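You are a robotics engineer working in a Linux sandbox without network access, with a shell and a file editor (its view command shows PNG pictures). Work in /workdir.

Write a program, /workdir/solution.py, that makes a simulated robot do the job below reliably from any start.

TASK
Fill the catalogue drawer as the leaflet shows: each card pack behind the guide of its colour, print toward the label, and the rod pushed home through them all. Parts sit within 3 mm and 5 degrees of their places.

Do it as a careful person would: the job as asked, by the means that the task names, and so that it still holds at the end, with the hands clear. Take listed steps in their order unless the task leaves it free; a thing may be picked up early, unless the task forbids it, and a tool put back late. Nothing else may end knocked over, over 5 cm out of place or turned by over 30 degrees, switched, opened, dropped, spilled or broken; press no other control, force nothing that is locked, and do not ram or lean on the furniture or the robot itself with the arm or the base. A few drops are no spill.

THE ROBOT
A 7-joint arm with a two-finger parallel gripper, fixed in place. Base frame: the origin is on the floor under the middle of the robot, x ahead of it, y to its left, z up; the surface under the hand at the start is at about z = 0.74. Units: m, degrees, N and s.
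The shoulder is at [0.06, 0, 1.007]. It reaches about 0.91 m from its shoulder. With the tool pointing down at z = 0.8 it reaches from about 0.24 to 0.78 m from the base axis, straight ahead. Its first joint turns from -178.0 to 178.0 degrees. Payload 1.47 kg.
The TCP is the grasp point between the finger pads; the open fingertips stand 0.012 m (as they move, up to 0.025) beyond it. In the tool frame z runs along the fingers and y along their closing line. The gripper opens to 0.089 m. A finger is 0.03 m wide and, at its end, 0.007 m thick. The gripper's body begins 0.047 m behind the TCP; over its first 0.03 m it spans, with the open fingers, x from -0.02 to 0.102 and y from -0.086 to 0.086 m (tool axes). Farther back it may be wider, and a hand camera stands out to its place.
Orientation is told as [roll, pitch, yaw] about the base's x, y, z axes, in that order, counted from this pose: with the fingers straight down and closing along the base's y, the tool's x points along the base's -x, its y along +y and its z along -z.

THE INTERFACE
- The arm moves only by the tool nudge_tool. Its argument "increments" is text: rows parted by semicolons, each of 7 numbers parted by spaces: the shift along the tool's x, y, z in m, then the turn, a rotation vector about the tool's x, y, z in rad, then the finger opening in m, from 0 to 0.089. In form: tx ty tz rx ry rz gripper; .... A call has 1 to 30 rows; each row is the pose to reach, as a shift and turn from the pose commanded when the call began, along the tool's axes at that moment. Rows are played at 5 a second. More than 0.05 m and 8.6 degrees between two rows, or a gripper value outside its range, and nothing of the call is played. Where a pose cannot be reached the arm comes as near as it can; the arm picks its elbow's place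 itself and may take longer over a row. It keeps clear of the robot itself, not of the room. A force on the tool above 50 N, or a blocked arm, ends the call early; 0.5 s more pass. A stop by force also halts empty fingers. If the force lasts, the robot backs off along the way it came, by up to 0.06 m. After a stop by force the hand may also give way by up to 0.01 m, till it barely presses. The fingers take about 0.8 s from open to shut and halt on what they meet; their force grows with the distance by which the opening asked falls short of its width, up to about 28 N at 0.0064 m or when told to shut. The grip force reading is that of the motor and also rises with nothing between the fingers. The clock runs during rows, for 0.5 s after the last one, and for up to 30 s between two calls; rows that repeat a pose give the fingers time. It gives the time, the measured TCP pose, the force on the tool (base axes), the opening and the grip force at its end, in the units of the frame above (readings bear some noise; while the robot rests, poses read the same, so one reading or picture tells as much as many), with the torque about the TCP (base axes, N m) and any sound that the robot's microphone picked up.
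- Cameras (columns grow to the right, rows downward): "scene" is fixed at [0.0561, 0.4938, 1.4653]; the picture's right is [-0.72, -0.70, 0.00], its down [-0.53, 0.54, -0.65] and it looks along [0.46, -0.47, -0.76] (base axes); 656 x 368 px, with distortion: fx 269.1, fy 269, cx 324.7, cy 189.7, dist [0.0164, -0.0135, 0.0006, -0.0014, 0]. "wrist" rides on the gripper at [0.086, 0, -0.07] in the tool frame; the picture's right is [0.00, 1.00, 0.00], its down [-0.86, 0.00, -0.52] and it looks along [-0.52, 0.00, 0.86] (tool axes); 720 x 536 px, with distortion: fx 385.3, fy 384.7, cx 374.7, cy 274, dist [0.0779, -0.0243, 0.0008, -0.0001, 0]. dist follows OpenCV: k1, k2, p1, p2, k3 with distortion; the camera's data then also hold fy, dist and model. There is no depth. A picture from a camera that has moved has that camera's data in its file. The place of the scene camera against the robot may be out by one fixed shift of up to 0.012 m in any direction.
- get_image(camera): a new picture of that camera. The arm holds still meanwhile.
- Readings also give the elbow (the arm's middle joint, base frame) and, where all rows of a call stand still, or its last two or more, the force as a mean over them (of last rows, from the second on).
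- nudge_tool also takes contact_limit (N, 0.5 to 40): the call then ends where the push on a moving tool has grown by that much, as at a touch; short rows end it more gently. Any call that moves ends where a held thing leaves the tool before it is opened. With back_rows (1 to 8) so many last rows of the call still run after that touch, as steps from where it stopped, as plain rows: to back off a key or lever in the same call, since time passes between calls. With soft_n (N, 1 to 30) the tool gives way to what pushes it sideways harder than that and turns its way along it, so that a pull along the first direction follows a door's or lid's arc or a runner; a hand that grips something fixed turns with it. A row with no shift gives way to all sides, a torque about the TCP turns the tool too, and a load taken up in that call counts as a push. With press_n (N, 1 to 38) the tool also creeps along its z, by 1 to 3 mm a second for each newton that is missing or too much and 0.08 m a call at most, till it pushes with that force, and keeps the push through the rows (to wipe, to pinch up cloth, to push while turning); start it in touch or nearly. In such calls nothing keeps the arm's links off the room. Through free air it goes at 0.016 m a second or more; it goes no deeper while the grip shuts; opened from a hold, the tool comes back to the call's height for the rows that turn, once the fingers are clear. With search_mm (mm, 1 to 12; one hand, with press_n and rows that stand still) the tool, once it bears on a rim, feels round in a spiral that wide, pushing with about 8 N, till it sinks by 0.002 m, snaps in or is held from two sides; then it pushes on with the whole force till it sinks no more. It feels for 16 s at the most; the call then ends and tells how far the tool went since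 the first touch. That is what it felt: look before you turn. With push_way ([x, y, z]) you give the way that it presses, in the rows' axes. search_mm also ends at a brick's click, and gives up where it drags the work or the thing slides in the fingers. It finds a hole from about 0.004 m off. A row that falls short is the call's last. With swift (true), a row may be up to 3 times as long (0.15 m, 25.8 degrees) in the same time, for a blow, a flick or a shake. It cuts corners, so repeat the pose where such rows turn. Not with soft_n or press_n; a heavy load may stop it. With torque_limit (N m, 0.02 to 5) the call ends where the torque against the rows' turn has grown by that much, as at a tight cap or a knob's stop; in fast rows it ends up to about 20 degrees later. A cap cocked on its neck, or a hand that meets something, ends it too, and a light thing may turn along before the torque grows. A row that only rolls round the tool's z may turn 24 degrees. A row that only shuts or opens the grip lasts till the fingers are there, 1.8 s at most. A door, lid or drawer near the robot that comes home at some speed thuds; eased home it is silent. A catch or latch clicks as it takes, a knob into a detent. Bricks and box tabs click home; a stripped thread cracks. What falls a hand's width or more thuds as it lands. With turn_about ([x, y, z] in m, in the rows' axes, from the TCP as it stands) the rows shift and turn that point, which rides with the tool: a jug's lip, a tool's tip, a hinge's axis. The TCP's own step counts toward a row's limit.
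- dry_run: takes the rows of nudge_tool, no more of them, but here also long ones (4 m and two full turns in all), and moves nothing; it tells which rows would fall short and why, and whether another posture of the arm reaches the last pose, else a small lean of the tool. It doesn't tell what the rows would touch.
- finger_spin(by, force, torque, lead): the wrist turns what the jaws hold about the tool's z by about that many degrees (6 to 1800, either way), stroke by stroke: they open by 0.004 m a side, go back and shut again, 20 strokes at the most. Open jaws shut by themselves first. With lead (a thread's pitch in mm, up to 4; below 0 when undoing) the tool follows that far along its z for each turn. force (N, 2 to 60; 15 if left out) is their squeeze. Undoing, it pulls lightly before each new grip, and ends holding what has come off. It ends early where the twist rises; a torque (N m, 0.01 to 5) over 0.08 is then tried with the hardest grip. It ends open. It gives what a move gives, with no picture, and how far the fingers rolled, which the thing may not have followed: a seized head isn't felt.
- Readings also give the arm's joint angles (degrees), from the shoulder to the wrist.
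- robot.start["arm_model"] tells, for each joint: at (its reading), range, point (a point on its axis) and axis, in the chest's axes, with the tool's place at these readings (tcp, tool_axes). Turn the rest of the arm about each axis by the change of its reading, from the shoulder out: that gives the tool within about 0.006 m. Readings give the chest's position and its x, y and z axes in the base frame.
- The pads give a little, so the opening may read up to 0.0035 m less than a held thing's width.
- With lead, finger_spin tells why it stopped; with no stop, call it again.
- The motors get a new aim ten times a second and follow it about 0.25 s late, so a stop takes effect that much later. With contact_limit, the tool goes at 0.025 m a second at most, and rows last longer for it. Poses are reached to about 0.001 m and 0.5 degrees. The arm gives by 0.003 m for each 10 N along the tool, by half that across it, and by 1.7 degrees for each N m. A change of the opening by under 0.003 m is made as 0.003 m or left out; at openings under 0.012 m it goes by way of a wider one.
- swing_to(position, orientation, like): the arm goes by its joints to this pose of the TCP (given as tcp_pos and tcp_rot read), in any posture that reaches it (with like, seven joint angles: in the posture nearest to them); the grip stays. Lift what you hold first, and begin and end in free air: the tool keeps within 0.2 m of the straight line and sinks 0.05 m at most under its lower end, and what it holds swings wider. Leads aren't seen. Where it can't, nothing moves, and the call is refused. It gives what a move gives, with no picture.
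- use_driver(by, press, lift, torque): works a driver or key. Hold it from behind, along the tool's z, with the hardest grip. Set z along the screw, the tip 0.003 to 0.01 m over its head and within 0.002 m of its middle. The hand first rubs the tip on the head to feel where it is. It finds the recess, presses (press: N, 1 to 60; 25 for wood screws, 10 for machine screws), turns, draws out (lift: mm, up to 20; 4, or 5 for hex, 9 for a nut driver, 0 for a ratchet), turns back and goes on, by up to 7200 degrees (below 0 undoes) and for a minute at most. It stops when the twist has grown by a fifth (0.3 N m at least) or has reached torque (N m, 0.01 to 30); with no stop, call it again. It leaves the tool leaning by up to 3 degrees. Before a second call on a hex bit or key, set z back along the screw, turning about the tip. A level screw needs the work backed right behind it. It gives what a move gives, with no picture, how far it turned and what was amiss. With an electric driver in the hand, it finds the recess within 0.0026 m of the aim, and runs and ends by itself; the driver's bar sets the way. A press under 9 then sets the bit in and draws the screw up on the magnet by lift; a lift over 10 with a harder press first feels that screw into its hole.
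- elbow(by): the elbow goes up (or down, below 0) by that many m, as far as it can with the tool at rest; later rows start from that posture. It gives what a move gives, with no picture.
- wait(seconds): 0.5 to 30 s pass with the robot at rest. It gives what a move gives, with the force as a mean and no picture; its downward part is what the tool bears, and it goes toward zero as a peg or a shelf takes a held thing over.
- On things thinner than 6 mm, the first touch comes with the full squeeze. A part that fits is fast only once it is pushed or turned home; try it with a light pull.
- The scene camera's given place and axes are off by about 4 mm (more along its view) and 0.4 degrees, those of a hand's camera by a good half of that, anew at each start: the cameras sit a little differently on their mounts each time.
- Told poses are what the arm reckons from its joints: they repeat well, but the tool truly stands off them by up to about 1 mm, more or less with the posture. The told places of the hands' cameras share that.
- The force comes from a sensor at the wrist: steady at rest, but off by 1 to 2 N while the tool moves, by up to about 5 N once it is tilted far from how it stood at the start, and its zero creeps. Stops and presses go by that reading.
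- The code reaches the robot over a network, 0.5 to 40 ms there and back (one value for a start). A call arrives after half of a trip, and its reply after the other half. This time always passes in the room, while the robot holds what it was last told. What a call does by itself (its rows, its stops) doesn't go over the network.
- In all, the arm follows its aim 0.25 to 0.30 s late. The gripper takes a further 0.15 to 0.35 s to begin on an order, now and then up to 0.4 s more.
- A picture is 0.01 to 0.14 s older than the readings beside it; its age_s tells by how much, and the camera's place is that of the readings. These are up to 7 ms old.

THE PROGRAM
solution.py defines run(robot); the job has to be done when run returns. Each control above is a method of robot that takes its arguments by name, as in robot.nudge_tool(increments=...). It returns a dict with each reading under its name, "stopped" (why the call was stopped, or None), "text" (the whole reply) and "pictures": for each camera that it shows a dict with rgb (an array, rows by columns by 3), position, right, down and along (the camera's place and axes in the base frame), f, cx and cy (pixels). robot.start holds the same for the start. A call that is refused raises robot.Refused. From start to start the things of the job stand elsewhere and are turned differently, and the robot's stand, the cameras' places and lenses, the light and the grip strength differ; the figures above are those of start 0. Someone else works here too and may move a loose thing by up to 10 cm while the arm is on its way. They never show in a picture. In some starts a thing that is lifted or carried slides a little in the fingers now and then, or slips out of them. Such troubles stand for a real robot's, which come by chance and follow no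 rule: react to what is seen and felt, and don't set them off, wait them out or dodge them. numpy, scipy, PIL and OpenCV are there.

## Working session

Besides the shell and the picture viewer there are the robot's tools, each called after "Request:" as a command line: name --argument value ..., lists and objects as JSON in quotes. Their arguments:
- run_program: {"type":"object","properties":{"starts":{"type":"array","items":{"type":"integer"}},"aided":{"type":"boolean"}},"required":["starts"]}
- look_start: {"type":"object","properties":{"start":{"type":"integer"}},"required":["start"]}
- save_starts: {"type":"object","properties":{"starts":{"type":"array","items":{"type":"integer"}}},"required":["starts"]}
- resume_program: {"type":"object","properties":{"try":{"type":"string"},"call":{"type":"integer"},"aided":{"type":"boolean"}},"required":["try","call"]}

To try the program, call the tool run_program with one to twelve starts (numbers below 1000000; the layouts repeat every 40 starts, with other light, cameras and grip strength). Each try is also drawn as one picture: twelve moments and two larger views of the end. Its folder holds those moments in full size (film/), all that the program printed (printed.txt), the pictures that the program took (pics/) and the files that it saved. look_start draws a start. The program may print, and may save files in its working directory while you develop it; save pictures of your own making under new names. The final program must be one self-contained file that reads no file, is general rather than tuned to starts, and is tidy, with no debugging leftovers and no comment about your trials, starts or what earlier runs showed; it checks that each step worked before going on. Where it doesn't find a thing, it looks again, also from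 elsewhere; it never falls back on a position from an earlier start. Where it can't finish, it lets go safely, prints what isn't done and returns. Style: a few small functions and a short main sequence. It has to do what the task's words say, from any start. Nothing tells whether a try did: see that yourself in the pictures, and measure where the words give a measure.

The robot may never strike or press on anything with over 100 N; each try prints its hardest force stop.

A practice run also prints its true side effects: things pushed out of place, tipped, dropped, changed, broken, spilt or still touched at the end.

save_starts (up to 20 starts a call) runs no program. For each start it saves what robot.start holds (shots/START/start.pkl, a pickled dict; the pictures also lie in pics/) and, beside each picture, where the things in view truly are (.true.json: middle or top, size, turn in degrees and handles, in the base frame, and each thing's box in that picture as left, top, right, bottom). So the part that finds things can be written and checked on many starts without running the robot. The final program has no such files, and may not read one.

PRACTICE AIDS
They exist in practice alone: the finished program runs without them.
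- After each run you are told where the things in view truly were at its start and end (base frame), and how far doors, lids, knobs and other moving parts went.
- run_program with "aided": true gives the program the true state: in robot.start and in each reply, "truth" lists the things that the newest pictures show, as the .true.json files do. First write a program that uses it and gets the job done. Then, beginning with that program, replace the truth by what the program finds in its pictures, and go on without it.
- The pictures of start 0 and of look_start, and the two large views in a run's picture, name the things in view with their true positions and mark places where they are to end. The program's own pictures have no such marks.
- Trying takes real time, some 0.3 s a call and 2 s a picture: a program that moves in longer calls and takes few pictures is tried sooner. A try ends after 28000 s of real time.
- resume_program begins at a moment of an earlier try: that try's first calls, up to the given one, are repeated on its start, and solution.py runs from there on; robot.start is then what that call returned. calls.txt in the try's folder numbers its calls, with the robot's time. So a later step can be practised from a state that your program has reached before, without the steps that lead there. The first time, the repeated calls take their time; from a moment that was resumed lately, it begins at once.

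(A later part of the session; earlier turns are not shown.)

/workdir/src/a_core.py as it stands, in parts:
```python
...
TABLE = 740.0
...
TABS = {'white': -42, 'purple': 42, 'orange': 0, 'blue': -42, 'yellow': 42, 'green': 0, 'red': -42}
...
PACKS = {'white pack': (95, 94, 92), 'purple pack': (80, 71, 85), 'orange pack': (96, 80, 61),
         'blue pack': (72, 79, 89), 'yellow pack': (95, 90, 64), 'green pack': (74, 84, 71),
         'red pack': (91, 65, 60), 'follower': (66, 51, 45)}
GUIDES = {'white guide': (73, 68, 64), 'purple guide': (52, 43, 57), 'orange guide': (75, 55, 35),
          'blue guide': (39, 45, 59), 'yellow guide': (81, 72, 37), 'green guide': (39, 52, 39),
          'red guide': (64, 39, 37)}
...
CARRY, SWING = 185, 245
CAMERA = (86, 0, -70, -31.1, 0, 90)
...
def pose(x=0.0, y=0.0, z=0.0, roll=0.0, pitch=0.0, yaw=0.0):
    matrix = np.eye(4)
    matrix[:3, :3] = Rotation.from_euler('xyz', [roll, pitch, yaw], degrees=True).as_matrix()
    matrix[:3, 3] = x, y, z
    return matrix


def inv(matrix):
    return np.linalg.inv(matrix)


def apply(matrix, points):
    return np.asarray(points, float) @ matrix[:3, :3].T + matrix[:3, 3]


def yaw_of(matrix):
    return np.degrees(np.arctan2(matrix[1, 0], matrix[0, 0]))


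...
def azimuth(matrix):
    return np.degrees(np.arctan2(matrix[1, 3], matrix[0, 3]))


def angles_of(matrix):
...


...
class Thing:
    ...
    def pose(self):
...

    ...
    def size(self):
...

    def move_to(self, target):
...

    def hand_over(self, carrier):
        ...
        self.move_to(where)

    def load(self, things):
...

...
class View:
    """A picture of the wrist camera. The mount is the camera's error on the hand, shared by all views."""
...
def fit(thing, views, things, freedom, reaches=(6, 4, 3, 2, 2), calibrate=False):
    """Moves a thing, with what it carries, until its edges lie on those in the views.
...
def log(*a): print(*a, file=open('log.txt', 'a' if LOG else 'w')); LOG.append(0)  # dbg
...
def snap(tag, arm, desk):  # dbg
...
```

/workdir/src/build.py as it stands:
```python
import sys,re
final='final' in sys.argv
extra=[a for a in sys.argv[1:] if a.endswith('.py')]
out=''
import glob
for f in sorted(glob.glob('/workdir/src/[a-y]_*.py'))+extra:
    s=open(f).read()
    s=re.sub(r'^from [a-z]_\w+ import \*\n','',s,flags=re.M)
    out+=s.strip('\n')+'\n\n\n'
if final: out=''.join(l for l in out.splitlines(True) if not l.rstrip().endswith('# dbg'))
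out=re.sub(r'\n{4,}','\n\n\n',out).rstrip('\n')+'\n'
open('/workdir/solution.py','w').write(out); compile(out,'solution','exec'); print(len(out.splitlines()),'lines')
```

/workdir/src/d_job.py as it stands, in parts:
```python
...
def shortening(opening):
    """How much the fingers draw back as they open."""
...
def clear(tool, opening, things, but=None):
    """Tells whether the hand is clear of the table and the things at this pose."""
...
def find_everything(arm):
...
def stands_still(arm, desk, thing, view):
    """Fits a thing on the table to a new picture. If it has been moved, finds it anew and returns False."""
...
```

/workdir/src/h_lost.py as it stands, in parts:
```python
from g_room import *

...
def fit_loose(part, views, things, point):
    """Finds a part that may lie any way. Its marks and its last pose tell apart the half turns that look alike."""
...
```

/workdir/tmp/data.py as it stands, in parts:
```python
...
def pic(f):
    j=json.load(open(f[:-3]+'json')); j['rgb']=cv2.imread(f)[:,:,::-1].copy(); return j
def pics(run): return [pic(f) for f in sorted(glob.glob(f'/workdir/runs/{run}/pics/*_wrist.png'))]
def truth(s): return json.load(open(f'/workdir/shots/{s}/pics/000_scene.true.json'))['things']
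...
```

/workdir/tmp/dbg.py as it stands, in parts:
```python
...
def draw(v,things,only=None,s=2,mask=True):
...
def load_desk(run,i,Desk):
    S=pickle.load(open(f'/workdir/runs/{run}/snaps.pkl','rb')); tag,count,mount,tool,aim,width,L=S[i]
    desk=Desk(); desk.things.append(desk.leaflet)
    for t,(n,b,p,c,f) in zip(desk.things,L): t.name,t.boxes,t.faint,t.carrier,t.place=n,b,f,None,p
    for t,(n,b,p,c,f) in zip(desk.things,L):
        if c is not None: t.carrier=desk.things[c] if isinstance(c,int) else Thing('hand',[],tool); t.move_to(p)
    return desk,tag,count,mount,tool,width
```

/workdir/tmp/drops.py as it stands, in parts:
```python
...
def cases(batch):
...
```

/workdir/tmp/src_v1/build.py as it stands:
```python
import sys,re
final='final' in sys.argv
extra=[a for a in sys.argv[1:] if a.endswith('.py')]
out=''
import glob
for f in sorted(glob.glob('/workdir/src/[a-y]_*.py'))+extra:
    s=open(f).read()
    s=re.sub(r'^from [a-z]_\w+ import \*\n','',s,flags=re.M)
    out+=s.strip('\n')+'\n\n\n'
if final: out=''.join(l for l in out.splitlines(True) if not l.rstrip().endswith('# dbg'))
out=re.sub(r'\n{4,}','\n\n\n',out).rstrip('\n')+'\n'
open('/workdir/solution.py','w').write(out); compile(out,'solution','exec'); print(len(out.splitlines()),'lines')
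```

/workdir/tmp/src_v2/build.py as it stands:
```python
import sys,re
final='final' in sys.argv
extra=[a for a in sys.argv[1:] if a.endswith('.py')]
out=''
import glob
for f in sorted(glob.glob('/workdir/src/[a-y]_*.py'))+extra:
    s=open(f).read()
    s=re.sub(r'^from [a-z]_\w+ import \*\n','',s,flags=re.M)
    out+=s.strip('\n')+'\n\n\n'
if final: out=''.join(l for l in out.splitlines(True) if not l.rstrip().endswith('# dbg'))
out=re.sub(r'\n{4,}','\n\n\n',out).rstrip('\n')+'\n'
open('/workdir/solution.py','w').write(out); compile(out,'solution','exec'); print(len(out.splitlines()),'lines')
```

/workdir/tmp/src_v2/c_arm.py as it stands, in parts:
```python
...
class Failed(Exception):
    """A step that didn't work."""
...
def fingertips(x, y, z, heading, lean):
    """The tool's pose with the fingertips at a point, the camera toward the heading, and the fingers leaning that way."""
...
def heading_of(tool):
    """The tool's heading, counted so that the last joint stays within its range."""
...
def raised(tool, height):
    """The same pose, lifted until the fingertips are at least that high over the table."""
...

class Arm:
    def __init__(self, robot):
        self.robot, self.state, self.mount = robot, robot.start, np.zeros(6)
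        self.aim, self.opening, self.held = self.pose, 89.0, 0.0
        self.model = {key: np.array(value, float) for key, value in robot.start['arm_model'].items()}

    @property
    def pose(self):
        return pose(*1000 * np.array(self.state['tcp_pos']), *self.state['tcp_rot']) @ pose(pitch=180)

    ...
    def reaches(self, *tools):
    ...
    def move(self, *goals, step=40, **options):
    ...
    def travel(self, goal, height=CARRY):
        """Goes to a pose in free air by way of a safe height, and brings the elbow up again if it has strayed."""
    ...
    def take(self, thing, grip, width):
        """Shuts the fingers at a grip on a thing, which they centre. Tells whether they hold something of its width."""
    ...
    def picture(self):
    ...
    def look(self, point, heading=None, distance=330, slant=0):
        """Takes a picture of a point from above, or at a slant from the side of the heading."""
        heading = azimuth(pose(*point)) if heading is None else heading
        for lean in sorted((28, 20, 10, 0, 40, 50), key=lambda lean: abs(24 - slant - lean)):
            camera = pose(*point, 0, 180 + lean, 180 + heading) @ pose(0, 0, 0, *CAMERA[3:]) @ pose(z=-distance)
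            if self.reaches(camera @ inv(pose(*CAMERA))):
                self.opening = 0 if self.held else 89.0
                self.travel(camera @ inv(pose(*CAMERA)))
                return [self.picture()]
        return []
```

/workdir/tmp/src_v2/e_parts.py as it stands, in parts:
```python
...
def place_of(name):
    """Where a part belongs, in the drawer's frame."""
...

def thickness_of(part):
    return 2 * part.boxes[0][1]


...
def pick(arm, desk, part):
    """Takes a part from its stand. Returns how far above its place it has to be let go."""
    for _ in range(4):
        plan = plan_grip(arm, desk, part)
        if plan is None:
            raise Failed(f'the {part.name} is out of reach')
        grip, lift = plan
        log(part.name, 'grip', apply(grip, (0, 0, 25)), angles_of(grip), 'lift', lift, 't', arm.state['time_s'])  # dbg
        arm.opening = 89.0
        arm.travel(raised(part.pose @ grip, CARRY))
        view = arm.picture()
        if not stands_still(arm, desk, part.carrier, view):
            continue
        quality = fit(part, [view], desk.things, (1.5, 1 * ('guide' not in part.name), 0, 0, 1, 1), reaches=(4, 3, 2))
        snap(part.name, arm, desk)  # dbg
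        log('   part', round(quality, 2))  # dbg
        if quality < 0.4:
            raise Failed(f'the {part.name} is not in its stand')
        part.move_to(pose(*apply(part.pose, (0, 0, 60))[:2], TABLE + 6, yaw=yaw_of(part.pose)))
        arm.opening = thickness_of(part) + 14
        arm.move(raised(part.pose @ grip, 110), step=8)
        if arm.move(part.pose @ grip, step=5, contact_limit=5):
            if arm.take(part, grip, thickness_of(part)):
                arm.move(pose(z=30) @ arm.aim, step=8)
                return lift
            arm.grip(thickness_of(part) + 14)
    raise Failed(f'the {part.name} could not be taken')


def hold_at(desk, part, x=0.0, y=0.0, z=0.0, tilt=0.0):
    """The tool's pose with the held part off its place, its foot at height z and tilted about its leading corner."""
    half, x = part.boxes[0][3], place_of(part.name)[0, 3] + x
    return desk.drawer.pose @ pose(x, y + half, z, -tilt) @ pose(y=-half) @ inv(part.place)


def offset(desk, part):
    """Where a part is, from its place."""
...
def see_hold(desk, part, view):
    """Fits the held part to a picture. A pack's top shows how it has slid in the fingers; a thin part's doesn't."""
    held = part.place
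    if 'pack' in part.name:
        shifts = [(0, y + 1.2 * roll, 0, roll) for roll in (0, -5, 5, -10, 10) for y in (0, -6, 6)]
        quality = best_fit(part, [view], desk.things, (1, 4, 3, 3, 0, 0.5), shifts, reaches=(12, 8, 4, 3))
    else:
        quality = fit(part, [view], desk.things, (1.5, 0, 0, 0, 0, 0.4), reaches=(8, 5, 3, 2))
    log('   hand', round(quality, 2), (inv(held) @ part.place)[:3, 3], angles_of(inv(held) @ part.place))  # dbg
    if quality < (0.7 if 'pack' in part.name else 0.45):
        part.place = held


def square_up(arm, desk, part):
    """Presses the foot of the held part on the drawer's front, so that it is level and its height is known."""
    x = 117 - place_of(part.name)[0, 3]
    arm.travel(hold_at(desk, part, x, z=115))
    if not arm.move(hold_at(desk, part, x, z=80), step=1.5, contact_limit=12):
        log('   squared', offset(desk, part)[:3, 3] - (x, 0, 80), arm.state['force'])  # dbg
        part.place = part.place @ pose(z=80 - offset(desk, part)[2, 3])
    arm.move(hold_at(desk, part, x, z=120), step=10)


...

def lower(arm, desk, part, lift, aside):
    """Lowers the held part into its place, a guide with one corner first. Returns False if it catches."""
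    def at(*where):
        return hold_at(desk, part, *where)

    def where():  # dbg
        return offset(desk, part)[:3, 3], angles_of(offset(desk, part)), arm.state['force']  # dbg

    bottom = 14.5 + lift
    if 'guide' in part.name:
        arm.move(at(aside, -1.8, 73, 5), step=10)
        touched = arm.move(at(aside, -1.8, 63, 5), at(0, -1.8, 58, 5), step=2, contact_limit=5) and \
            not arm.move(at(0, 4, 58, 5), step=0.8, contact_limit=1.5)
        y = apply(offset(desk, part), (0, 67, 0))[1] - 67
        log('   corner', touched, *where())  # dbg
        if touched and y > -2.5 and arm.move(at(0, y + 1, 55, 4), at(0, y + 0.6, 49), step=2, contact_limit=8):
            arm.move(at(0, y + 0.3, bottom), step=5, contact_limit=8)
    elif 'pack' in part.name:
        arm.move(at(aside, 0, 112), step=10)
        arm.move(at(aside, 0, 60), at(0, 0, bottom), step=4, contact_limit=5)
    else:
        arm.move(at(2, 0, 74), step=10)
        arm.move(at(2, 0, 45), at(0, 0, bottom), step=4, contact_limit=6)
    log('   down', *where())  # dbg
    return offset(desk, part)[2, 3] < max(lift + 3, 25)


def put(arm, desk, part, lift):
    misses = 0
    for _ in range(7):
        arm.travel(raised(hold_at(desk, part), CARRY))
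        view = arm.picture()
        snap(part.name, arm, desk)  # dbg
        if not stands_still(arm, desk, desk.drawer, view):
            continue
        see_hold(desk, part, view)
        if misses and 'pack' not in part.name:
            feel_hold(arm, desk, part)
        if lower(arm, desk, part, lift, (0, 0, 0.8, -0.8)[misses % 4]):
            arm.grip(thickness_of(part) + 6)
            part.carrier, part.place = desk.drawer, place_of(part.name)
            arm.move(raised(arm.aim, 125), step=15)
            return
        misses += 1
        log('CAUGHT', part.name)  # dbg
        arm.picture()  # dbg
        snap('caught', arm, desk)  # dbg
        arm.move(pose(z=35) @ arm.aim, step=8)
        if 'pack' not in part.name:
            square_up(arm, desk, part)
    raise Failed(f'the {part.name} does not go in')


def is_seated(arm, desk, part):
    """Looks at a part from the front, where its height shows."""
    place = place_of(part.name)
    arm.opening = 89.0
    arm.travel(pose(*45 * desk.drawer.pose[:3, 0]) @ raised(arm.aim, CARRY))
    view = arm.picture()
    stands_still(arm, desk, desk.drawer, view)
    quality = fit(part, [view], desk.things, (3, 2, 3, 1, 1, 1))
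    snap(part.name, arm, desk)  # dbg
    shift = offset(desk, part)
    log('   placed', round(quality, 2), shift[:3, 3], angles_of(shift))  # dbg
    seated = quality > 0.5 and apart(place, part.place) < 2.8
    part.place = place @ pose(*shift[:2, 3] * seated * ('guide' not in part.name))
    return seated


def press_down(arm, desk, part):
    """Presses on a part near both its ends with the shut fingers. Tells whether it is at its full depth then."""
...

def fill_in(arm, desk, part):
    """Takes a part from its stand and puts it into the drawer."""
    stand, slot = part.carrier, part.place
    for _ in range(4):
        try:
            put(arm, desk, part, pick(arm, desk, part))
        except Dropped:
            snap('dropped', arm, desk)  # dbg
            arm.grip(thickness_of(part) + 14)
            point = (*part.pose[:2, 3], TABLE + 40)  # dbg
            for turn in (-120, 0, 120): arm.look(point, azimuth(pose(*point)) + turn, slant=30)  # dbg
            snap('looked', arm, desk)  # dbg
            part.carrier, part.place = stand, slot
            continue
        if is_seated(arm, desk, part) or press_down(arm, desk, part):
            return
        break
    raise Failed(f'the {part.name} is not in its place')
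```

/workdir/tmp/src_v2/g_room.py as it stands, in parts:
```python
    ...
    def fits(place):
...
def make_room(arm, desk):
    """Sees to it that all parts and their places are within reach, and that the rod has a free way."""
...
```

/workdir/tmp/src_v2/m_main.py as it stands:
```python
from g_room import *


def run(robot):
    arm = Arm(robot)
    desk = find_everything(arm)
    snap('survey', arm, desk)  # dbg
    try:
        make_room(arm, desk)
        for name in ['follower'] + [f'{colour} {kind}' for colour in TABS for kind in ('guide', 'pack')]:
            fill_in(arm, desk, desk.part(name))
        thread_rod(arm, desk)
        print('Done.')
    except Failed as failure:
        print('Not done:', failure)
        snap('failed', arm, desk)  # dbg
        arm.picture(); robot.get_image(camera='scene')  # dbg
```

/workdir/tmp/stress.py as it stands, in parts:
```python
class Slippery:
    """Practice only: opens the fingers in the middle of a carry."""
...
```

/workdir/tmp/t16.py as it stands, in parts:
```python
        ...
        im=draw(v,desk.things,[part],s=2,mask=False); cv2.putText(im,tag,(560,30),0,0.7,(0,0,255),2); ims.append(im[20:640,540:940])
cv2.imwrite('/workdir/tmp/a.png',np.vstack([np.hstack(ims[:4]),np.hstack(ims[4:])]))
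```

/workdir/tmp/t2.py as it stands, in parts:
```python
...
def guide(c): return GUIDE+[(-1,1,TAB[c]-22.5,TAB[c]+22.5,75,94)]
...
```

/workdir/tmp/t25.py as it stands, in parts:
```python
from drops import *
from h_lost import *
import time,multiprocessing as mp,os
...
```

```bash
cd /workdir/src; python - <<'E'
import pickle
s=open('c_arm.py').read()
s=s.replace('''class Arm:
''','''def backed(tool, distance):
    """The same pose, drawn back upward in the plane between the fingers."""
    up = (0, 0, 1) - tool[2, 1] * tool[:3, 1]
    return pose(*distance * up / np.linalg.norm(up)) @ tool


class Arm:
''')
s=s.replace("self.travel(camera @ inv(pose(*CAMERA)))","self.travel(camera @ inv(pose(*CAMERA)), SWING)")
open('c_arm.py','w').write(s)

s=open('e_parts.py').read()
a=s.index('def thickness_of'); b=s.index('def hold_at')
s=s[:a]+'''def height_for(part):
    """How high the fingertips go with a part: one that lay loose may hang down from them."""
    return SWING if part.carrier is None else CARRY


def can_take(arm, desk, part, grip, width):
    tool = part.pose @ grip
    return tool[2, 2] < -0.5 and clear(tool, width + 4, desk.things, part) and \\
        all(clear(backed(tool, distance), min(width + 14, 89), desk.things) for distance in (0, 20, 45)) and \\
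        arm.reaches(tool, raised(backed(tool, 60), height_for(part)))


def plan_grip(arm, desk, part):
    """The best pose of the tool on a part, and how far above its place the part has to be let go; or None."""
    (thickness, _, top), goal = part.size, desk.drawer.pose @ place_of(part.name)
    turns = {side: max(abs(heading_of(place @ fingertips(0, 0, 0, 90 * side, 0)) - azimuth(place))
                       for place in (part.pose, goal)) for side in (1, -1)}
    options = itertools.product((1, -1), (-50, -40, -30, -20, -15, -10, 0, 10, 15, 20, 30, 40, 50),
                                (0, -3, 3, -20, 20, -38, 38, -44, 44, -50, 50))

    def effort(option):
        side, lean, y = option
        return abs(lean - 4) + abs(y) / 2 + max(turns[side] - 90, 0) / 2

    for depth, (side, lean, y) in itertools.product((27, 19, 11), sorted(options, key=effort)):
        grip = fingertips(0, y, top - depth, 90 * side, lean)
        lifts = (z for z in range(37) if clear(pose(z=z) @ goal @ grip, thickness + 6, desk.things, part))
        if can_take(arm, desk, part, grip, thickness) and \\
                clear(pose(z=36) @ goal @ grip, thickness + 6, desk.things, part) and \\
                arm.reaches(goal @ grip, raised(goal @ grip, height_for(part))):
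            return grip, next(lifts)
    return None


def see_in_stand(arm, desk, part, grip):
    """Looks at a part from over its grip. Tells whether it stands in its stand."""
    for _ in range(3):
        arm.opening = 89.0
        arm.travel(raised(part.pose @ grip, CARRY))
        view = arm.picture()
        if stands_still(arm, desk, part.carrier, view):
            quality = fit(part, [view], desk.things, (1.5, 1 * ('guide' not in part.name), 0, 0, 1, 1), (4, 3, 2))
            snap(part.name, arm, desk)  # dbg
            log('   part', round(quality, 2))  # dbg
            part.move_to(pose(*apply(part.pose, (0, 0, 60))[:2], TABLE + 6, yaw=yaw_of(part.pose)))
            return quality > 0.4
    return False


def fetch(arm, part, grip, width):
    """Takes a part and draws it out. Returns False if the hand meets something or doesn't get hold of the part."""
    log(part.name, 'grip', apply(grip, (0, 0, 25)), angles_of(grip), 't', arm.state['time_s'])  # dbg
    tool, opening = part.pose @ grip, min(width + 14, 89)
    arm.opening = opening
    arm.travel(backed(tool, 60), height_for(part))
    held = arm.move(tool, step=5, contact_limit=5) and arm.take(part, grip, width)
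    if not held:
        arm.grip(opening)
    arm.move(backed(arm.aim, 30), step=8)
    return held


def set_down(arm, desk, part, place):
    """Stands the held part at a place in the drawer's frame and draws the hand back."""
    tool = desk.drawer.pose @ place @ inv(part.place)
    arm.travel(pose(z=35) @ tool, SWING)
    arm.move(pose(z=-4) @ tool, step=3, contact_limit=3)
    log('SET DOWN', part.name, (arm.pose - tool)[:3, 3], arm.state['force'])  # dbg
    arm.grip(min(arm.held + 12, 89))
    part.hand_over(None)
    arm.move(arm.aim @ pose(z=-60), step=10)


'''+s[b:]
s=s.replace('''    """Fits the held part to a picture. A pack's top shows how it has slid in the fingers; a thin part's doesn't."""''','''    """Fits the held part to a picture, and tells whether it fits. Only a pack's top shows how it has slid."""''')
s=s.replace('''    if quality < (0.7 if 'pack' in part.name else 0.45):
        part.place = held
''','''    if quality < (0.7 if 'pack' in part.name else 0.45):
        part.place = held
    return part.place is not held
''')
a=s.index('def square_up'); b=s.index('def lower')
s=s[:a]+'''def square_up(arm, desk, guide):
    """Presses the foot of the held guide on the drawer's front, so that it is level and its height is known."""
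    x = 117 - place_of(guide.name)[0, 3]
    arm.travel(hold_at(desk, guide, x, z=115))
    if not arm.move(hold_at(desk, guide, x, z=80), step=1.5, contact_limit=12):
        log('   squared', offset(desk, guide)[:3, 3] - (x, 0, 80), arm.state['force'])  # dbg
        guide.place = guide.place @ pose(z=80 - offset(desk, guide)[2, 3])
    arm.move(hold_at(desk, guide, x, z=120), step=10)


def feel_hold(arm, desk, guide):
    """Finds how far the held guide has slid along its length, by touching the drawer's side with its corner."""
    arm.move(hold_at(desk, guide, -12, -18, 80, 8), step=12)
    if arm.move(hold_at(desk, guide, -12, -18, 55, 8), step=3, contact_limit=3) and \\
            not arm.move(hold_at(desk, guide, -12, 12, 55, 8), step=0.8, contact_limit=1.5):
        corner = apply(offset(desk, guide), (0, 67, 0))[1]
        log('   felt', round(63.5 - corner, 1), arm.state['force'])  # dbg
        guide.place = guide.place @ pose(y=63.3 - corner)
    arm.move(hold_at(desk, guide, -12, -10, 80, 8), step=8)


'''+s[b:]
a=s.index('def put'); b=s.index('def is_seated')
s=s[:a]+'''def put(arm, desk, part, lift):
    """Puts the held part into its place. A thick one that has slid or catches is stood on the drawer's front."""
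    misses, is_guide = 0, 'guide' in part.name
    for _ in range(7):
        arm.travel(raised(hold_at(desk, part), CARRY))
        view = arm.picture()
        snap(part.name, arm, desk)  # dbg
        if not stands_still(arm, desk, desk.drawer, view):
            continue
        sure = see_hold(desk, part, view) or 'pack' not in part.name
        if misses:
            feel_hold(arm, desk, part)
        if sure and lower(arm, desk, part, lift, (0, 0, 0.8, -0.8)[misses % 4]):
            arm.grip(part.size[0] + 6)
            part.carrier, part.place = desk.drawer, place_of(part.name)
            arm.move(raised(arm.aim, 125), step=15)
            return True
        log('CAUGHT', part.name, sure)  # dbg
        if not is_guide:
            set_down(arm, desk, part, ON_FRONT)
            return False
        misses += 1
        arm.move(pose(z=35) @ arm.aim, step=8)
        square_up(arm, desk, part)
    raise Failed(f'the {part.name} does not go in')


'''+s[b:]
s=s[:s.index('def fill_in')].rstrip()+'\n'
open('e_parts.py','w').write(s)
s=open('a_core.py').read()
s=s.replace("def inv(matrix):","ON_FRONT, AGAINST_FRONT = pose(117, 0, 94), pose(88.5, 0, 14, pitch=12)\n\n\ndef inv(matrix):")
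open('a_core.py','w').write(s)
s=open('g_room.py').read()
s=s.replace("thickness_of(part) + 14","part.size[0] + 14")
open('g_room.py','w').write(s)
s=open('h_lost.py').read()
s+='''

def locate(arm, desk, part):
    """Looks for a part from four sides, round where it was last and then round where it seems to be."""
    part.hand_over(None)
    last = part.pose
    point = np.r_[apply(last, (0, 0, 37))[:2], TABLE + 50]
    for turn in (90, 70, 110, 50):
        sides = ((-turn, 30), (0, 30), (0, -20), (turn, 30))
        views = [view for heading, slant in sides
                 for view in arm.look(point, azimuth(pose(*point)) + heading, 340, slant)]
        part.move_to(last)
        quality = fit_loose(part, views, desk.things, point) if len(views) > 1 else 0
        snap('located', arm, desk)  # dbg
        middle = apply(part.pose, (0, 0, 37))
        if quality > 0.55 and np.linalg.norm((middle - point)[:2]) < 80:
            return
        point = middle if quality > 0.3 else point
    raise Failed(f'the {part.name} has fallen and was not found again')


def loose_grips(part):
    """Grips on a part from all sides, on its faces and on its long edges: each with its width and how poor it is."""
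    thickness, _, top = part.size
    for side, y in itertools.product((90, -90), (0, -25, 25, -48, 48)):
        for z, lean in itertools.product((17, top / 2, top - 17), range(-180, 180, 15)):
            yield fingertips(0, y, z, side, lean) @ pose(z=10), thickness, abs(y) / 2
        for face, lean, sink in itertools.product((90, -90), range(-45, 46, 15), (14, 10, 6, 3, 2, 1)):
            tips = fingertips(0, y, 15 * abs(np.sin(np.radians(lean))) - sink, side, lean) @ pose(z=shortening(top))
            yield pose(z=top / 2, pitch=face) @ tips, top, abs(y) / 2 + 40 - 2 * sink


def stances(arm, desk, part):
    """How a part can stand at the drawer's front, upright or on end, so that it can be put in from there."""
    _, length, top = part.size
    on_end = [pose(z=length / 2, roll=roll) @ pose(z=-top / 2) for roll in (90, -90)]
    base, ways = (AGAINST_FRONT, on_end) if 'guide' in part.name else (ON_FRONT, on_end + [pose()])
    lies, found = part.pose, []
    for place in (base @ pose(yaw=yaw) @ way for way in ways for yaw in (0, 180)):
        part.move_to(desk.drawer.pose @ place)
        found += [place] * (plan_grip(arm, desk, part) is not None)
    part.move_to(lies)
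    return found


def plan_turn(arm, desk, part):
    """A grip on a part that lies awkwardly, its width, and the stance that the part can be brought to; or None."""
    def effort(option):
        (grip, _, poor), place = option
        tools = part.pose @ grip, desk.drawer.pose @ place @ grip
        return poor + sum(60 * tool[2, 2] + max(abs(heading_of(tool) - azimuth(tool)) - 90, 0) / 4 for tool in tools)

    others = [thing for thing in desk.things if thing is not part]
    grips = [grip for grip in loose_grips(part) if can_take(arm, desk, part, *grip[:2])]
    for (grip, width, _), place in sorted(itertools.product(grips, stances(arm, desk, part)), key=effort):
        tool = desk.drawer.pose @ place @ grip
        if tool[2, 2] < -0.35 and clear(tool, min(width + 12, 89), others) and arm.reaches(tool, raised(tool, SWING)):
            return grip, width, place
    return None


def turn_up(arm, desk, part):
    """Takes a part that can't be put in as it lies, and stands it at the drawer's front."""
    for view in arm.look(apply(desk.drawer.pose, (60, 0, 60))):
        stands_still(arm, desk, desk.drawer, view)
    plan = plan_turn(arm, desk, part)
    if plan is None:
        raise Failed(f'the {part.name} cannot be taken as it lies')
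    grip, width, place = plan
    log('REGRASP', width, angles_of(part.pose @ grip), angles_of(place))  # dbg
    if fetch(arm, part, grip, width):
        set_down(arm, desk, part, place)


def move_in(arm, desk, part):
    """One attempt to bring a part from where it is to its place. Tells whether it was let go there."""
    plan, height = plan_grip(arm, desk, part), height_for(part)
    if plan is None:
        turn_up(arm, desk, part)
        return False
    grip, lift = plan
    if part.carrier and not see_in_stand(arm, desk, part, grip) or not fetch(arm, part, grip, part.size[0]):
        return False
    arm.travel(raised(hold_at(desk, part), height), height)
    return put(arm, desk, part, lift)


def fill_in(arm, desk, part):
    """Puts a part into the drawer and checks it; after a mishap, looks where it is and goes on from there."""
    for _ in range(8):
        try:
            if move_in(arm, desk, part) and (is_seated(arm, desk, part) or press_down(arm, desk, part)):
                return
        except Dropped:
            part.hand_over(None)
            arm.grip(part.size[0] + 14)
        locate(arm, desk, part)
        shift = offset(desk, part)
        if np.linalg.norm(shift[:3, 3]) < 12 and np.trace(shift[:3, :3]) > 2.9:
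            part.carrier, part.place = desk.drawer, place_of(part.name)
            if is_seated(arm, desk, part) or press_down(arm, desk, part):
                return
    raise Failed(f'the {part.name} is not in its place')
'''
open('h_lost.py','w').write(s)
s=open('m_main.py').read().replace('from g_room','from h_lost'); open('m_main.py','w').write(s)
E
cd ../tmp; python - <<'E'
import pickle
from dbg import *
GT=pickle.load(open('gt.pkl','rb')); GT[7]=GT[7]@pose(yaw=180); pickle.dump(GT,open('gt.pkl','wb'))
E
cat > t29.py <<'E'
from drops import *
from h_lost import *
import time,multiprocessing as mp
GT=pickle.load(open('gt.pkl','rb')); SEL=list(map(int,sys.argv[1:]))
class R: pass
def work(run):
    first=None
    for n,(r,name,k,desk,V,t) in enumerate(cases('022')):
        if r!=run or n not in GT or SEL and n not in SEL: continue
        rb=R(); rb.start=pickle.load(open(f'/workdir/shots/{run[9:]}/start.pkl','rb')); arm=Arm(rb)
        part=desk.part(name); part.carrier=None; part.move_to(GT[n]); t0=time.time()
        f=lambda g:(apply(g,(0,0,25)).round(),'tilt',round(np.degrees(np.arccos(-(part.pose@g)[2,2]))))
        p=plan_grip(arm,desk,part)
        if p: print(n,name,'DIRECT',*f(p[0]),'lift',p[1],'t %.0f'%(time.time()-t0),flush=True); continue
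        p=plan_turn(arm,desk,part)
        if p: print(n,name,'TURN',*f(p[0]),p[1],angles_of(p[2]).round(),'tilt',round(np.degrees(np.arccos(-(p[2]@p[0])[2,2]))),'t %.0f'%(time.time()-t0),flush=True)
        else: print(n,name,'NONE',sum(can_take(arm,desk,part,*g[:2]) for g in loose_grips(part)),len(stances(arm,desk,part)),flush=True)
if __name__=='__main__':
    with mp.Pool(2) as pool: pool.map(work,sorted({c[0] for c in cases('022')}),1)
E
export OMP_NUM_THREADS=1 OPENBLAS_NUM_THREADS=1; time python t29.py | sort -n
```

```text
0 purple guide TURN [ -9. -20.  38.] tilt 25 75 [-90. -12. 180.] tilt 33 t 4
1 yellow pack DIRECT [ 0.  0. 48.] tilt 10 lift 0 t 0
2 orange guide TURN [ 4.  5. 38.] tilt 45 75 [-90. -12. 180.] tilt 33 t 2
3 green pack DIRECT [ 0. 44. 48.] tilt 0 lift 0 t 0
4 yellow guide TURN [ 2.  5. 38.] tilt 29 75 [-90. -12. 180.] tilt 33 t 4
5 purple pack NONE 0 3
6 red guide NONE 14 1
7 orange pack NONE 0 3
8 red guide DIRECT [  0. -44.  64.] tilt 28 lift 21 t 1
9 green pack DIRECT [ 0.  0. 48.] tilt 0 lift 0 t 0
10 blue guide DIRECT [  0. -38.  48.] tilt 16 lift 0 t 0
11 yellow pack DIRECT [ 0.  0. 48.] tilt 0 lift 0 t 0
12 yellow guide DIRECT [ 0.  0. 48.] tilt 1 lift 0 t 0
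14 red guide TURN [ 2.  5. 38.] tilt 45 75 [-90. -12. 180.] tilt 33 t 5
15 follower NONE 0 4
16 purple guide TURN [ -5. -20.  38.] tilt 20 75 [-90. -12. 180.] tilt 33 t 4
17 blue pack NONE 0 4
18 white guide NONE 0 1
19 yellow pack NONE 0 4
20 green guide NONE 28 1
21 white pack TURN [ 9.  5. 38.] tilt 14 75.0 [-90.   0. 180.] tilt 45 t 9
22 yellow guide DIRECT [ 0.  0. 48.] tilt 26 lift 0 t 0
23 follower DIRECT [ 0.  0. 59.] tilt 0 lift 0 t 0
24 orange guide DIRECT [ 0.  0. 48.] tilt 1 lift 0 t 0
25 red pack TURN [ 9. 30. 38.] tilt 19 75.0 [-90.   0. 180.] tilt 45 t 16
26 white guide DIRECT [  0. -38.  64.] tilt 50 lift 0 t 1
27 blue pack TURN [ -5. -20.  38.] tilt 45 75.0 [-90.   0. 180.] tilt 45 t 10
28 orange guide TURN [-13. -21.  38.] tilt 4 75 [-90. -12. 180.] tilt 48 t 3
29 yellow pack TURN [ 9.  4. 38.] tilt 30 75.0 [-90.   0.   0.] tilt 60 t 5
30 green guide NONE 0 2
31 white pack TURN [ 9.  5. 38.] tilt 16 75.0 [-90.   0.   0.] tilt 45 t 5
real	1m36.489s
user	3m3.828s
sys	0m0.666s
```

```bash
cd /workdir; cat > tmp/x7.py <<'E'
def run(robot):
    robot = Slippery(robot, int(robot.start['tcp_pos'][0] * 1e4) + SEED)
    arm = Arm(robot)
    desk = find_everything(arm)
    snap('survey', arm, desk)
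    rng = robot.rng
    real = globals()['fetch']
    def forced(arm, part, grip, width):
        held = real(arm, part, grip, width)
        if held and part.name in todo:
            todo.remove(part.name); robot.left = int(rng.integers(*ROWS)); log('FORCED', part.name, robot.left)
        return held
    globals()['fetch'] = forced
    names = ['follower'] + [f'{colour} {kind}' for colour in TABS for kind in ('guide', 'pack')]
    todo = [n for n in names if rng.random() < CHANCE(n)]
    try:
        make_room(arm, desk)
        for name in names[:COUNT]:
            fill_in(arm, desk, desk.part(name))
        print('Done.')
    except Failed as failure:
        print('Not done:', failure)
        snap('failed', arm, desk)
E
cat > tmp/cfg.py <<'E'
SEED, ROWS, COUNT = 0, (4, 12), 6
CHANCE = lambda n: 1.0 * ('guide' in n)
E
cat > tmp/sum.sh <<'E'
#!/bin/bash
# short summary of the logs of a batch
for d in /workdir/runs/$1_start*; do echo "== ${d##*start}: $(tail -n 1 $d/printed.txt | cut -c1-80)"; grep -h "CAUGHT\|DROPPED\|PRESSED\|AGAIN\|^drag\|rod in\|pushed\|None\|LOCATED\|REGRASP\|FORCED\|SET DOWN\|NUDGE" $d/log.txt | cut -c1-${2:-110} | head -${3:-14}; done
E
cd src; python build.py ../tmp/stress.py ../tmp/cfg.py ../tmp/x7.py
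```

```text
1423 lines
```

Request:
run_program --starts '[13,20,8,4]'

```text
start 13: the program ran to its end; ended at 160 s after 98 calls; force stops 0; side effects: none; picture: runs/023_start13/film.png
truly, at the start (base frame, m): catalogue drawer middle [0.576, -0.085, 0.787], turned -80.0 degrees; guide card middle [0.425, -0.422, 0.793], turned -106.0 degrees; card pack middle [0.598, 0.259, 0.783], turned -60.0 degrees; guide card middle [0.396, -0.526, 0.793], turned -106.0 degrees; card pack middle [0.389, 0.331, 0.783], turned -91.0 degrees; guide card middle [0.455, -0.318, 0.793], turned -106.0 degrees; card pack middle [0.388, 0.163, 0.783], turned -91.0 degrees; guide card middle [0.415, -0.456, 0.793], turned -106.0 degrees; card pack middle [0.626, 0.211, 0.783], turned -60.0 degrees; guide card middle [0.445, -0.353, 0.793], turned -106.0 degrees; card pack middle [0.388, 0.219, 0.783], turned -91.0 degrees; guide card middle [0.405, -0.491, 0.793], turned -106.0 degrees; card pack middle [0.569, 0.307, 0.783], turned -60.0 degrees; guide card middle [0.435, -0.387, 0.793], turned -106.0 degrees; card pack middle [0.389, 0.275, 0.783], turned -91.0 degrees; follower block middle [0.654, 0.162, 0.785], turned -60.0 degrees
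truly, at the end (base frame, m): catalogue drawer middle [0.576, -0.085, 0.787], turned -80.0 degrees; guide card middle [0.425, -0.422, 0.793], turned -106.0 degrees; card pack middle [0.598, 0.259, 0.783], turned -60.0 degrees; guide card middle [0.396, -0.526, 0.793], turned -106.0 degrees; card pack middle [0.389, 0.331, 0.783], turned -91.0 degrees; guide card middle [0.455, -0.318, 0.793], turned -106.0 degrees; card pack middle [0.388, 0.163, 0.783], turned -91.0 degrees; guide card middle [0.415, -0.457, 0.793], turned -106.0 degrees; card pack middle [0.626, 0.211, 0.783], turned -60.0 degrees; guide card middle [0.445, -0.353, 0.793], turned -106.0 degrees; card pack middle [0.388, 0.219, 0.783], turned -91.0 degrees; guide card middle [0.406, -0.491, 0.793], turned -106.0 degrees; card pack middle [0.569, 0.307, 0.783], turned -60.0 degrees; guide card middle [0.474, -0.082, 0.788], turned -170.0 degrees; card pack middle [0.389, 0.275, 0.783], turned -91.0 degrees; follower block middle [0.554, 0.04, 0.793], turned -80.0 degrees
Not done: the white guide cannot be taken as it lies

start 20: the program ran to its end; ended at 240 s after 138 calls; force stops 0; side effects: none; picture: runs/023_start20/film.png
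truly, at the start (base frame, m): catalogue drawer middle [0.574, -0.055, 0.787], turned -84.0 degrees; guide card middle [0.521, -0.375, 0.793], turned -72.0 degrees; card pack middle [0.592, 0.325, 0.783], turned -69.0 degrees; guide card middle [0.554, -0.478, 0.793], turned -72.0 degrees; card pack middle [0.381, 0.362, 0.783], turned -81.0 degrees; guide card middle [0.488, -0.272, 0.793], turned -72.0 degrees; card pack middle [0.406, 0.196, 0.783], turned -81.0 degrees; guide card middle [0.532, -0.409, 0.793], turned -72.0 degrees; card pack middle [0.612, 0.273, 0.783], turned -69.0 degrees; guide card middle [0.499, -0.306, 0.793], turned -72.0 degrees; card pack middle [0.398, 0.252, 0.783], turned -81.0 degrees; guide card middle [0.543, -0.444, 0.793], turned -72.0 degrees; card pack middle [0.573, 0.378, 0.783], turned -69.0 degrees; guide card middle [0.51, -0.341, 0.793], turned -72.0 degrees; card pack middle [0.389, 0.307, 0.783], turned -81.0 degrees; follower block middle [0.632, 0.22, 0.785], turned -69.0 degrees
truly, at the end (base frame, m): catalogue drawer middle [0.568, -0.035, 0.787], turned -82.0 degrees; guide card middle [0.521, -0.376, 0.793], turned -72.0 degrees; card pack middle [0.592, 0.325, 0.783], turned -69.0 degrees; guide card middle [0.554, -0.479, 0.793], turned -72.0 degrees; card pack middle [0.381, 0.362, 0.783], turned -81.0 degrees; guide card middle [0.488, -0.273, 0.793], turned -72.0 degrees; card pack middle [0.406, 0.196, 0.783], turned -81.0 degrees; guide card middle [0.532, -0.41, 0.793], turned -72.0 degrees; card pack middle [0.612, 0.273, 0.783], turned -69.0 degrees; guide card middle [0.499, -0.307, 0.793], turned -72.0 degrees; card pack middle [0.398, 0.252, 0.783], turned -81.0 degrees; guide card middle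 [0.543, -0.444, 0.793], turned -72.0 degrees; card pack middle [0.573, 0.378, 0.783], turned -69.0 degrees; guide card middle [0.544, 0.035, 0.783], turned 8.0 degrees; card pack middle [0.389, 0.307, 0.783], turned -81.0 degrees; follower block middle [0.551, 0.091, 0.793], turned -82.0 degrees
Not done: the white guide cannot be taken as it lies

start 8: the program ran to its end; ended at 473 s after 271 calls; force stops 1, the hardest at 50 N; side effects: none; picture: runs/023_start8/film.png
truly, at the start (base frame, m): catalogue drawer middle [0.557, 0.019, 0.787], turned -109.0 degrees; guide card middle [0.395, -0.37, 0.793], turned -81.0 degrees; card pack middle [0.548, 0.369, 0.783], turned -84.0 degrees; guide card middle [0.411, -0.477, 0.793], turned -81.0 degrees; card pack middle [0.334, 0.441, 0.783], turned -85.0 degrees; guide card middle [0.378, -0.263, 0.793], turned -81.0 degrees; card pack middle [0.349, 0.273, 0.783], turned -85.0 degrees; guide card middle [0.4, -0.406, 0.793], turned -81.0 degrees; card pack middle [0.554, 0.313, 0.783], turned -84.0 degrees; guide card middle [0.383, -0.299, 0.793], turned -81.0 degrees; card pack middle [0.344, 0.329, 0.783], turned -85.0 degrees; guide card middle [0.406, -0.441, 0.793], turned -81.0 degrees; card pack middle [0.542, 0.424, 0.783], turned -84.0 degrees; guide card middle [0.389, -0.334, 0.793], turned -81.0 degrees; card pack middle [0.339, 0.385, 0.783], turned -85.0 degrees; follower block middle [0.56, 0.257, 0.785], turned -84.0 degrees
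truly, at the end (base frame, m): catalogue drawer middle [0.557, 0.02, 0.787], turned -97.0 degrees; guide card middle [0.396, -0.377, 0.793], turned -82.0 degrees; card pack middle [0.548, 0.369, 0.783], turned -84.0 degrees; guide card middle [0.41, -0.484, 0.793], turned -82.0 degrees; card pack middle [0.334, 0.441, 0.783], turned -85.0 degrees; guide card middle [0.382, -0.27, 0.793], turned -82.0 degrees; card pack middle [0.349, 0.273, 0.783], turned -85.0 degrees; guide card middle [0.4, -0.412, 0.793], turned -82.0 degrees; card pack middle [0.554, 0.313, 0.783], turned -84.0 degrees; guide card middle [0.386, -0.304, 0.793], turned -82.0 degrees; card pack middle [0.344, 0.329, 0.783], turned -85.0 degrees; guide card middle [0.405, -0.448, 0.793], turned -82.0 degrees; card pack middle [0.542, 0.424, 0.783], turned -84.0 degrees; guide card middle [0.434, -0.148, 0.741], turned 25.0 degrees; card pack middle [0.339, 0.385, 0.783], turned -85.0 degrees; follower block middle [0.574, 0.146, 0.793], turned -97.0 degrees
Not done: the white guide is not in its place

start 4: the program ran to its end; ended at 282 s after 155 calls; force stops 0; side effects: none; picture: runs/023_start4/film.png
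truly, at the start (base frame, m): catalogue drawer middle [0.57, -0.052, 0.787], turned -102.0 degrees; guide card middle [0.449, -0.413, 0.793], turned -99.0 degrees; card pack middle [0.618, 0.29, 0.783], turned -84.0 degrees; guide card middle [0.433, -0.52, 0.793], turned -99.0 degrees; card pack middle [0.375, 0.346, 0.783], turned -85.0 degrees; guide card middle [0.466, -0.306, 0.793], turned -99.0 degrees; card pack middle [0.389, 0.179, 0.783], turned -85.0 degrees; guide card middle [0.444, -0.449, 0.793], turned -99.0 degrees; card pack middle [0.625, 0.235, 0.783], turned -84.0 degrees; guide card middle [0.46, -0.342, 0.793], turned -99.0 degrees; card pack middle [0.384, 0.235, 0.783], turned -85.0 degrees; guide card middle [0.438, -0.484, 0.793], turned -99.0 degrees; card pack middle [0.612, 0.346, 0.783], turned -84.0 degrees; guide card middle [0.455, -0.378, 0.793], turned -99.0 degrees; card pack middle [0.379, 0.29, 0.783], turned -85.0 degrees; follower block middle [0.631, 0.179, 0.785], turned -84.0 degrees
truly, at the end (base frame, m): catalogue drawer middle [0.57, -0.053, 0.787], turned -90.0 degrees; guide card middle [0.449, -0.414, 0.793], turned -99.0 degrees; card pack middle [0.618, 0.29, 0.783], turned -84.0 degrees; guide card middle [0.433, -0.521, 0.793], turned -99.0 degrees; card pack middle [0.375, 0.346, 0.783], turned -85.0 degrees; guide card middle [0.466, -0.307, 0.793], turned -99.0 degrees; card pack middle [0.389, 0.179, 0.783], turned -85.0 degrees; guide card middle [0.444, -0.449, 0.793], turned -99.0 degrees; card pack middle [0.625, 0.235, 0.783], turned -84.0 degrees; guide card middle [0.46, -0.343, 0.793], turned -99.0 degrees; card pack middle [0.384, 0.235, 0.783], turned -85.0 degrees; guide card middle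 [0.438, -0.485, 0.793], turned -99.0 degrees; card pack middle [0.612, 0.346, 0.783], turned -84.0 degrees; guide card middle [0.57, -0.107, 0.777], turned 0.0 degrees; card pack middle [0.379, 0.29, 0.783], turned -85.0 degrees; follower block middle [0.57, 0.073, 0.793], turned -90.0 degrees
Not done: the white guide cannot be taken as it lies
```

```bash
cd /workdir; tmp/sum.sh 023 130 40; sed -n '/FORCED/,$p' runs/023_start8/log.txt | cut -c1-150 | head -40; cat > tmp/last.py <<'E'
from dbg import *
from d_job import Desk
# last located view of each run of a batch (or given snap indices)
ims=[]
for d in sorted(glob.glob(f'/workdir/runs/{sys.argv[1]}*')):
    run=d.split('/')[-1]; S=pickle.load(open(d+'/snaps.pkl','rb')); idx=[i for i,s in enumerate(S) if s[0]=='located']
    F=sorted(glob.glob(d+'/pics/*_wrist.png'))
    for i in (idx if len(sys.argv)>2 else idx[-1:]):
        desk,tag,count,mount,tool,width=load_desk(run,i,Desk); loose=[t for t in desk.things if t.carrier is None and t.name in {**PACKS,**GUIDES}]
        for f in (F[count-3:count+1] if len(sys.argv)<3 else F[count-1:count]):
            v=View(pic(f),mount); im=draw(v,desk.things,loose,s=1,mask=False)[90:440,170:570].copy(); cv2.putText(im,f'{run[9:]} s{i} '+f[-13:-10],(3,14),0,0.5,(0,0,255),2); ims.append(im)
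while len(ims)%4: ims.append(ims[0]*0)
cv2.imwrite('/workdir/tmp/a.png',np.vstack([np.hstack(ims[i:i+4]) for i in range(0,len(ims),4)]))
E
cd tmp; python last.py 023
```

```text
== 13: Not done: the white guide cannot be taken as it lies
FORCED white guide 8
DROPPED forced release [536.4 -66.3 950.1] 132.5 chest position
LOCATED white guide 0.73 0.24 [ 495.4 -121.6  799.1] [ 111.6  -52.6 -169.9]
== 20: Not done: the white guide cannot be taken as it lies
drag drawer drawer [ 0.1 -0. ] 6 [180.   0.  -0.]
AGAIN drawer 0.77 [0.6 0.5] 0.1
FORCED white guide 10
DROPPED forced release [557.   32.2 950.5] 166.1 chest position
LOCATED white guide 0.83 0.64 [557.3 -33.5 782.5] [-84.4 -65.7   9. ]
REGRASP 75 [-177.7   -5.8   13.9] [-90. -12. 180.]
LOCATED white guide 0.97 0.6 [550.4 -12.1 782.4] [-89.1 -65.8   6.7]
AGAIN drawer 0.82 [-22.   -2.1] -3.9
== 4: Not done: the white guide cannot be taken as it lies
drag drawer drawer [ 0.1 -0.3] 12 [180.   0. 180.]
AGAIN drawer 0.72 [0.9 0.3] -0.2
FORCED white guide 7
DROPPED forced release [538.6 -76.6 950.1] 168.3 chest position
LOCATED white guide 0.69 0.63 [ 511.8 -163.3  835.7] [174.3 -74.2  89.3]
REGRASP 75 [157.8 -44.4   9.3] [-90. -12. 180.]
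LOCATED white guide 0.72 0.63 [ 515.2 -160.4  835. ] [173.3 -74.2  90.4]
REGRASP 75 [157.7 -44.7   9.5] [-90. -12. 180.]
LOCATED white guide 0.69 0.56 [ 569.9 -154.9  776.9] [-86.8 -70.6  -2.9]
== 8: Not done: the white guide is not in its place
drag drawer drawer [ 0.3 -0.1] 12 [180.   0. 180.]
AGAIN drawer 0.85 [0.1 0.3] -0.2
FORCED white guide 5
DROPPED forced release [ 479.4 -112.7  949.8] 159.6 chest position
LOCATED white guide 0.95 0.47 [ 457.  -198.2  740.6] [  34.   -89.2 -104.2]
REGRASP 75 [-179.2  -30.5   19.3] [-90. -12. 180.]
LOCATED white guide 0.95 0.48 [ 456.9 -198.   740.4] [ 18.4 -89.1 -88.6]
REGRASP 75 [-179.   -30.3   19.3] [-90. -12. 180.]
LOCATED white guide 0.93 0.48 [ 456.9 -198.   740.5] [ 16.5 -89.1 -86.8]
REGRASP 75 [-179.1  -30.2   19.2] [-90. -12. 180.]
LOCATED white guide 0.97 0.48 [ 456.9 -197.9  740.5] [ 22.2 -89.2 -92.5]
REGRASP 75 [-179.2  -30.3   19.3] [-90. -12. 180.]
LOCATED white guide 0.94 0.48 [ 457.  -198.   740.6] [ 21.  -89.2 -91.3]
REGRASP 75 [-179.2  -30.3   19.3] [-90. -12. 180.]
LOCATED white guide 0.93 0.48 [ 456.9 -198.   740.3] [ 12.8 -88.9 -83. ]
REGRASP 75 [-178.8  -30.2   19.1] [-90. -12. 180.]
LOCATED white guide 0.92 0.48 [ 456.9 -198.1  740.5] [ 14.2 -89.1 -84.5]
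REGRASP 75 [-179.   -30.2   19.2] [-90. -12. 180.]
LOCATED white guide 0.97 0.48 [ 443.9 -193.3  740.5] [  26.8  -89.2 -104.4]
FORCED white guide 5
DROPPED forced release [ 479.4 -112.7  949.8] 159.6 chest position
LOCATED white guide 0.95 0.47 [ 457.  -198.2  740.6] [  34.   -89.2 -104.2]
   drawer 0.91 [ 0.4 -0.2] 0.0
REGRASP 75 [-179.2  -30.5   19.3] [-90. -12. 180.]
white guide grip [-0.2  3.9 37.5] [-90.  -0.  60.] t 186.5
  swing True [8.8, -33.2, -39.0, 143.5, 4.6, 43.4, -51.6] [-34.2 -23.6   0.  140.8  33.4  49.4 -73. ]
  stop row 8: the force on the [ -0.7   0.  -28. ] [-1.3, 1.4, 1.9]
  swing True [-69.6, -10.4, 32.1, 118.9, 5.8, 70.0, 70.5] [-34.9  -7.2   0.  117.6   0.   69.6  75.2]
  swing True [21.6, -12.0, -29.8, 120.5, -6.3, 70.0, -75.3] [-10.8  -8.9   0.  119.3   0.   69.6 -80.6]
LOCATED white guide 0.95 0.48 [ 456.9 -198.   740.4] [ 18.4 -89.1 -88.6]
   drawer 0.9 [-0.5  0. ] -0.0
REGRASP 75 [-179.   -30.3   19.3] [-90. -12. 180.]
white guide grip [-0.2  3.9 37.5] [-90.  -0.  60.] t 228.6
  swing True [-10.9, -27.2, -21.3, 142.8, 20.3, 45.8, -63.2] [-34.2 -23.5   0.  140.6  33.2  49.6 -72.7]
  stop row 9: the force on the [ -0.3   0.2 -28.3] [-0.4, 0.1, -0.4]
  swing True [-69.4, -10.5, 31.8, 119.2, 6.1, 69.8, 70.3] [-34.9  -7.3   0.  117.6   0.   69.6  75.2]
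  swing True [21.1, -11.8, -29.4, 120.4, -6.0, 70.3, -75.3] [-10.8  -8.9   0.  119.3   0.   69.6 -80.6]
LOCATED white guide 0.93 0.48 [ 456.9 -198.   740.5] [ 16.5 -89.1 -86.8]
   drawer 0.91 [ 0.3 -0.3] -0.0
REGRASP 75 [-179.1  -30.2   19.2] [-90. -12. 180.]
white guide grip [-0.2  3.9 37.5] [-90.  -0.  60.] t 270.3
  swing True [-10.3, -27.5, -21.7, 143.1, 19.6, 45.3, -62.7] [-34.2 -23.5   0.  140.6  33.1  49.5 -72.6]
  stop row 9: the force on the [ -0.7   0.4 -26.1] [-0.7, 1.5, 1.6]
  swing True [-69.0, -10.3, 31.5, 119.0, 5.8, 69.9, 70.3] [-34.9  -7.3   0.  117.6   0.   69.6  75.2]
  swing True [20.9, -11.7, -29.2, 120.3, -6.0, 70.3, -75.8] [-10.8  -8.9   0.  119.3   0.   69.6 -80.6]
LOCATED white guide 0.97 0.48 [ 456.9 -197.9  740.5] [ 22.2 -89.2 -92.5]
   drawer 0.88 [-0.   0.4] 0.0
REGRASP 75 [-179.2  -30.3   19.3] [-90. -12. 180.]
white guide grip [-0.2  3.9 37.5] [-90.  -0.  60.] t 312.1
  swing True [-11.1, -27.4, -21.1, 143.2, 20.5, 45.3, -63.5] [-34.1 -23.6   0.  140.7  33.1  49.4 -72.7]
  stop row 9: the force on the [ -0.2   0.4 -24.8] [0.0, 0.4, 0.6]
  swing True [-69.2, -10.1, 31.6, 118.8, 5.7, 70.0, 70.4] [-34.9  -7.3   0.  117.6   0.   69.6  75.2]
  swing True [21.4, -12.2, -29.6, 120.8, -6.2, 69.8, -75.3] [-10.8  -8.9   0.  119.3   0.   69.6 -80.6]
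LOCATED white guide 0.94 0.48 [ 457.  -198.   740.6] [ 21.  -89.2 -91.3]
   drawer 0.91 [ 0.  -0.1] -0.0
REGRASP 75 [-179.2  -30.3   19.3] [-90. -12. 180.]
white guide grip [-0.2  3.9 37.5] [-90.  -0.  60.] t 353.6
  swing True [-9.7, -27.8, -22.3, 143.3, 19.6, 45.0, -62.8] [-34.1 -23.6   0.  140.7  33.1  49.4 -72.6]
  stop row 9: the force on the [ -0.4   0.5 -25.8] [-0.4, 0.0, 0.1]
```

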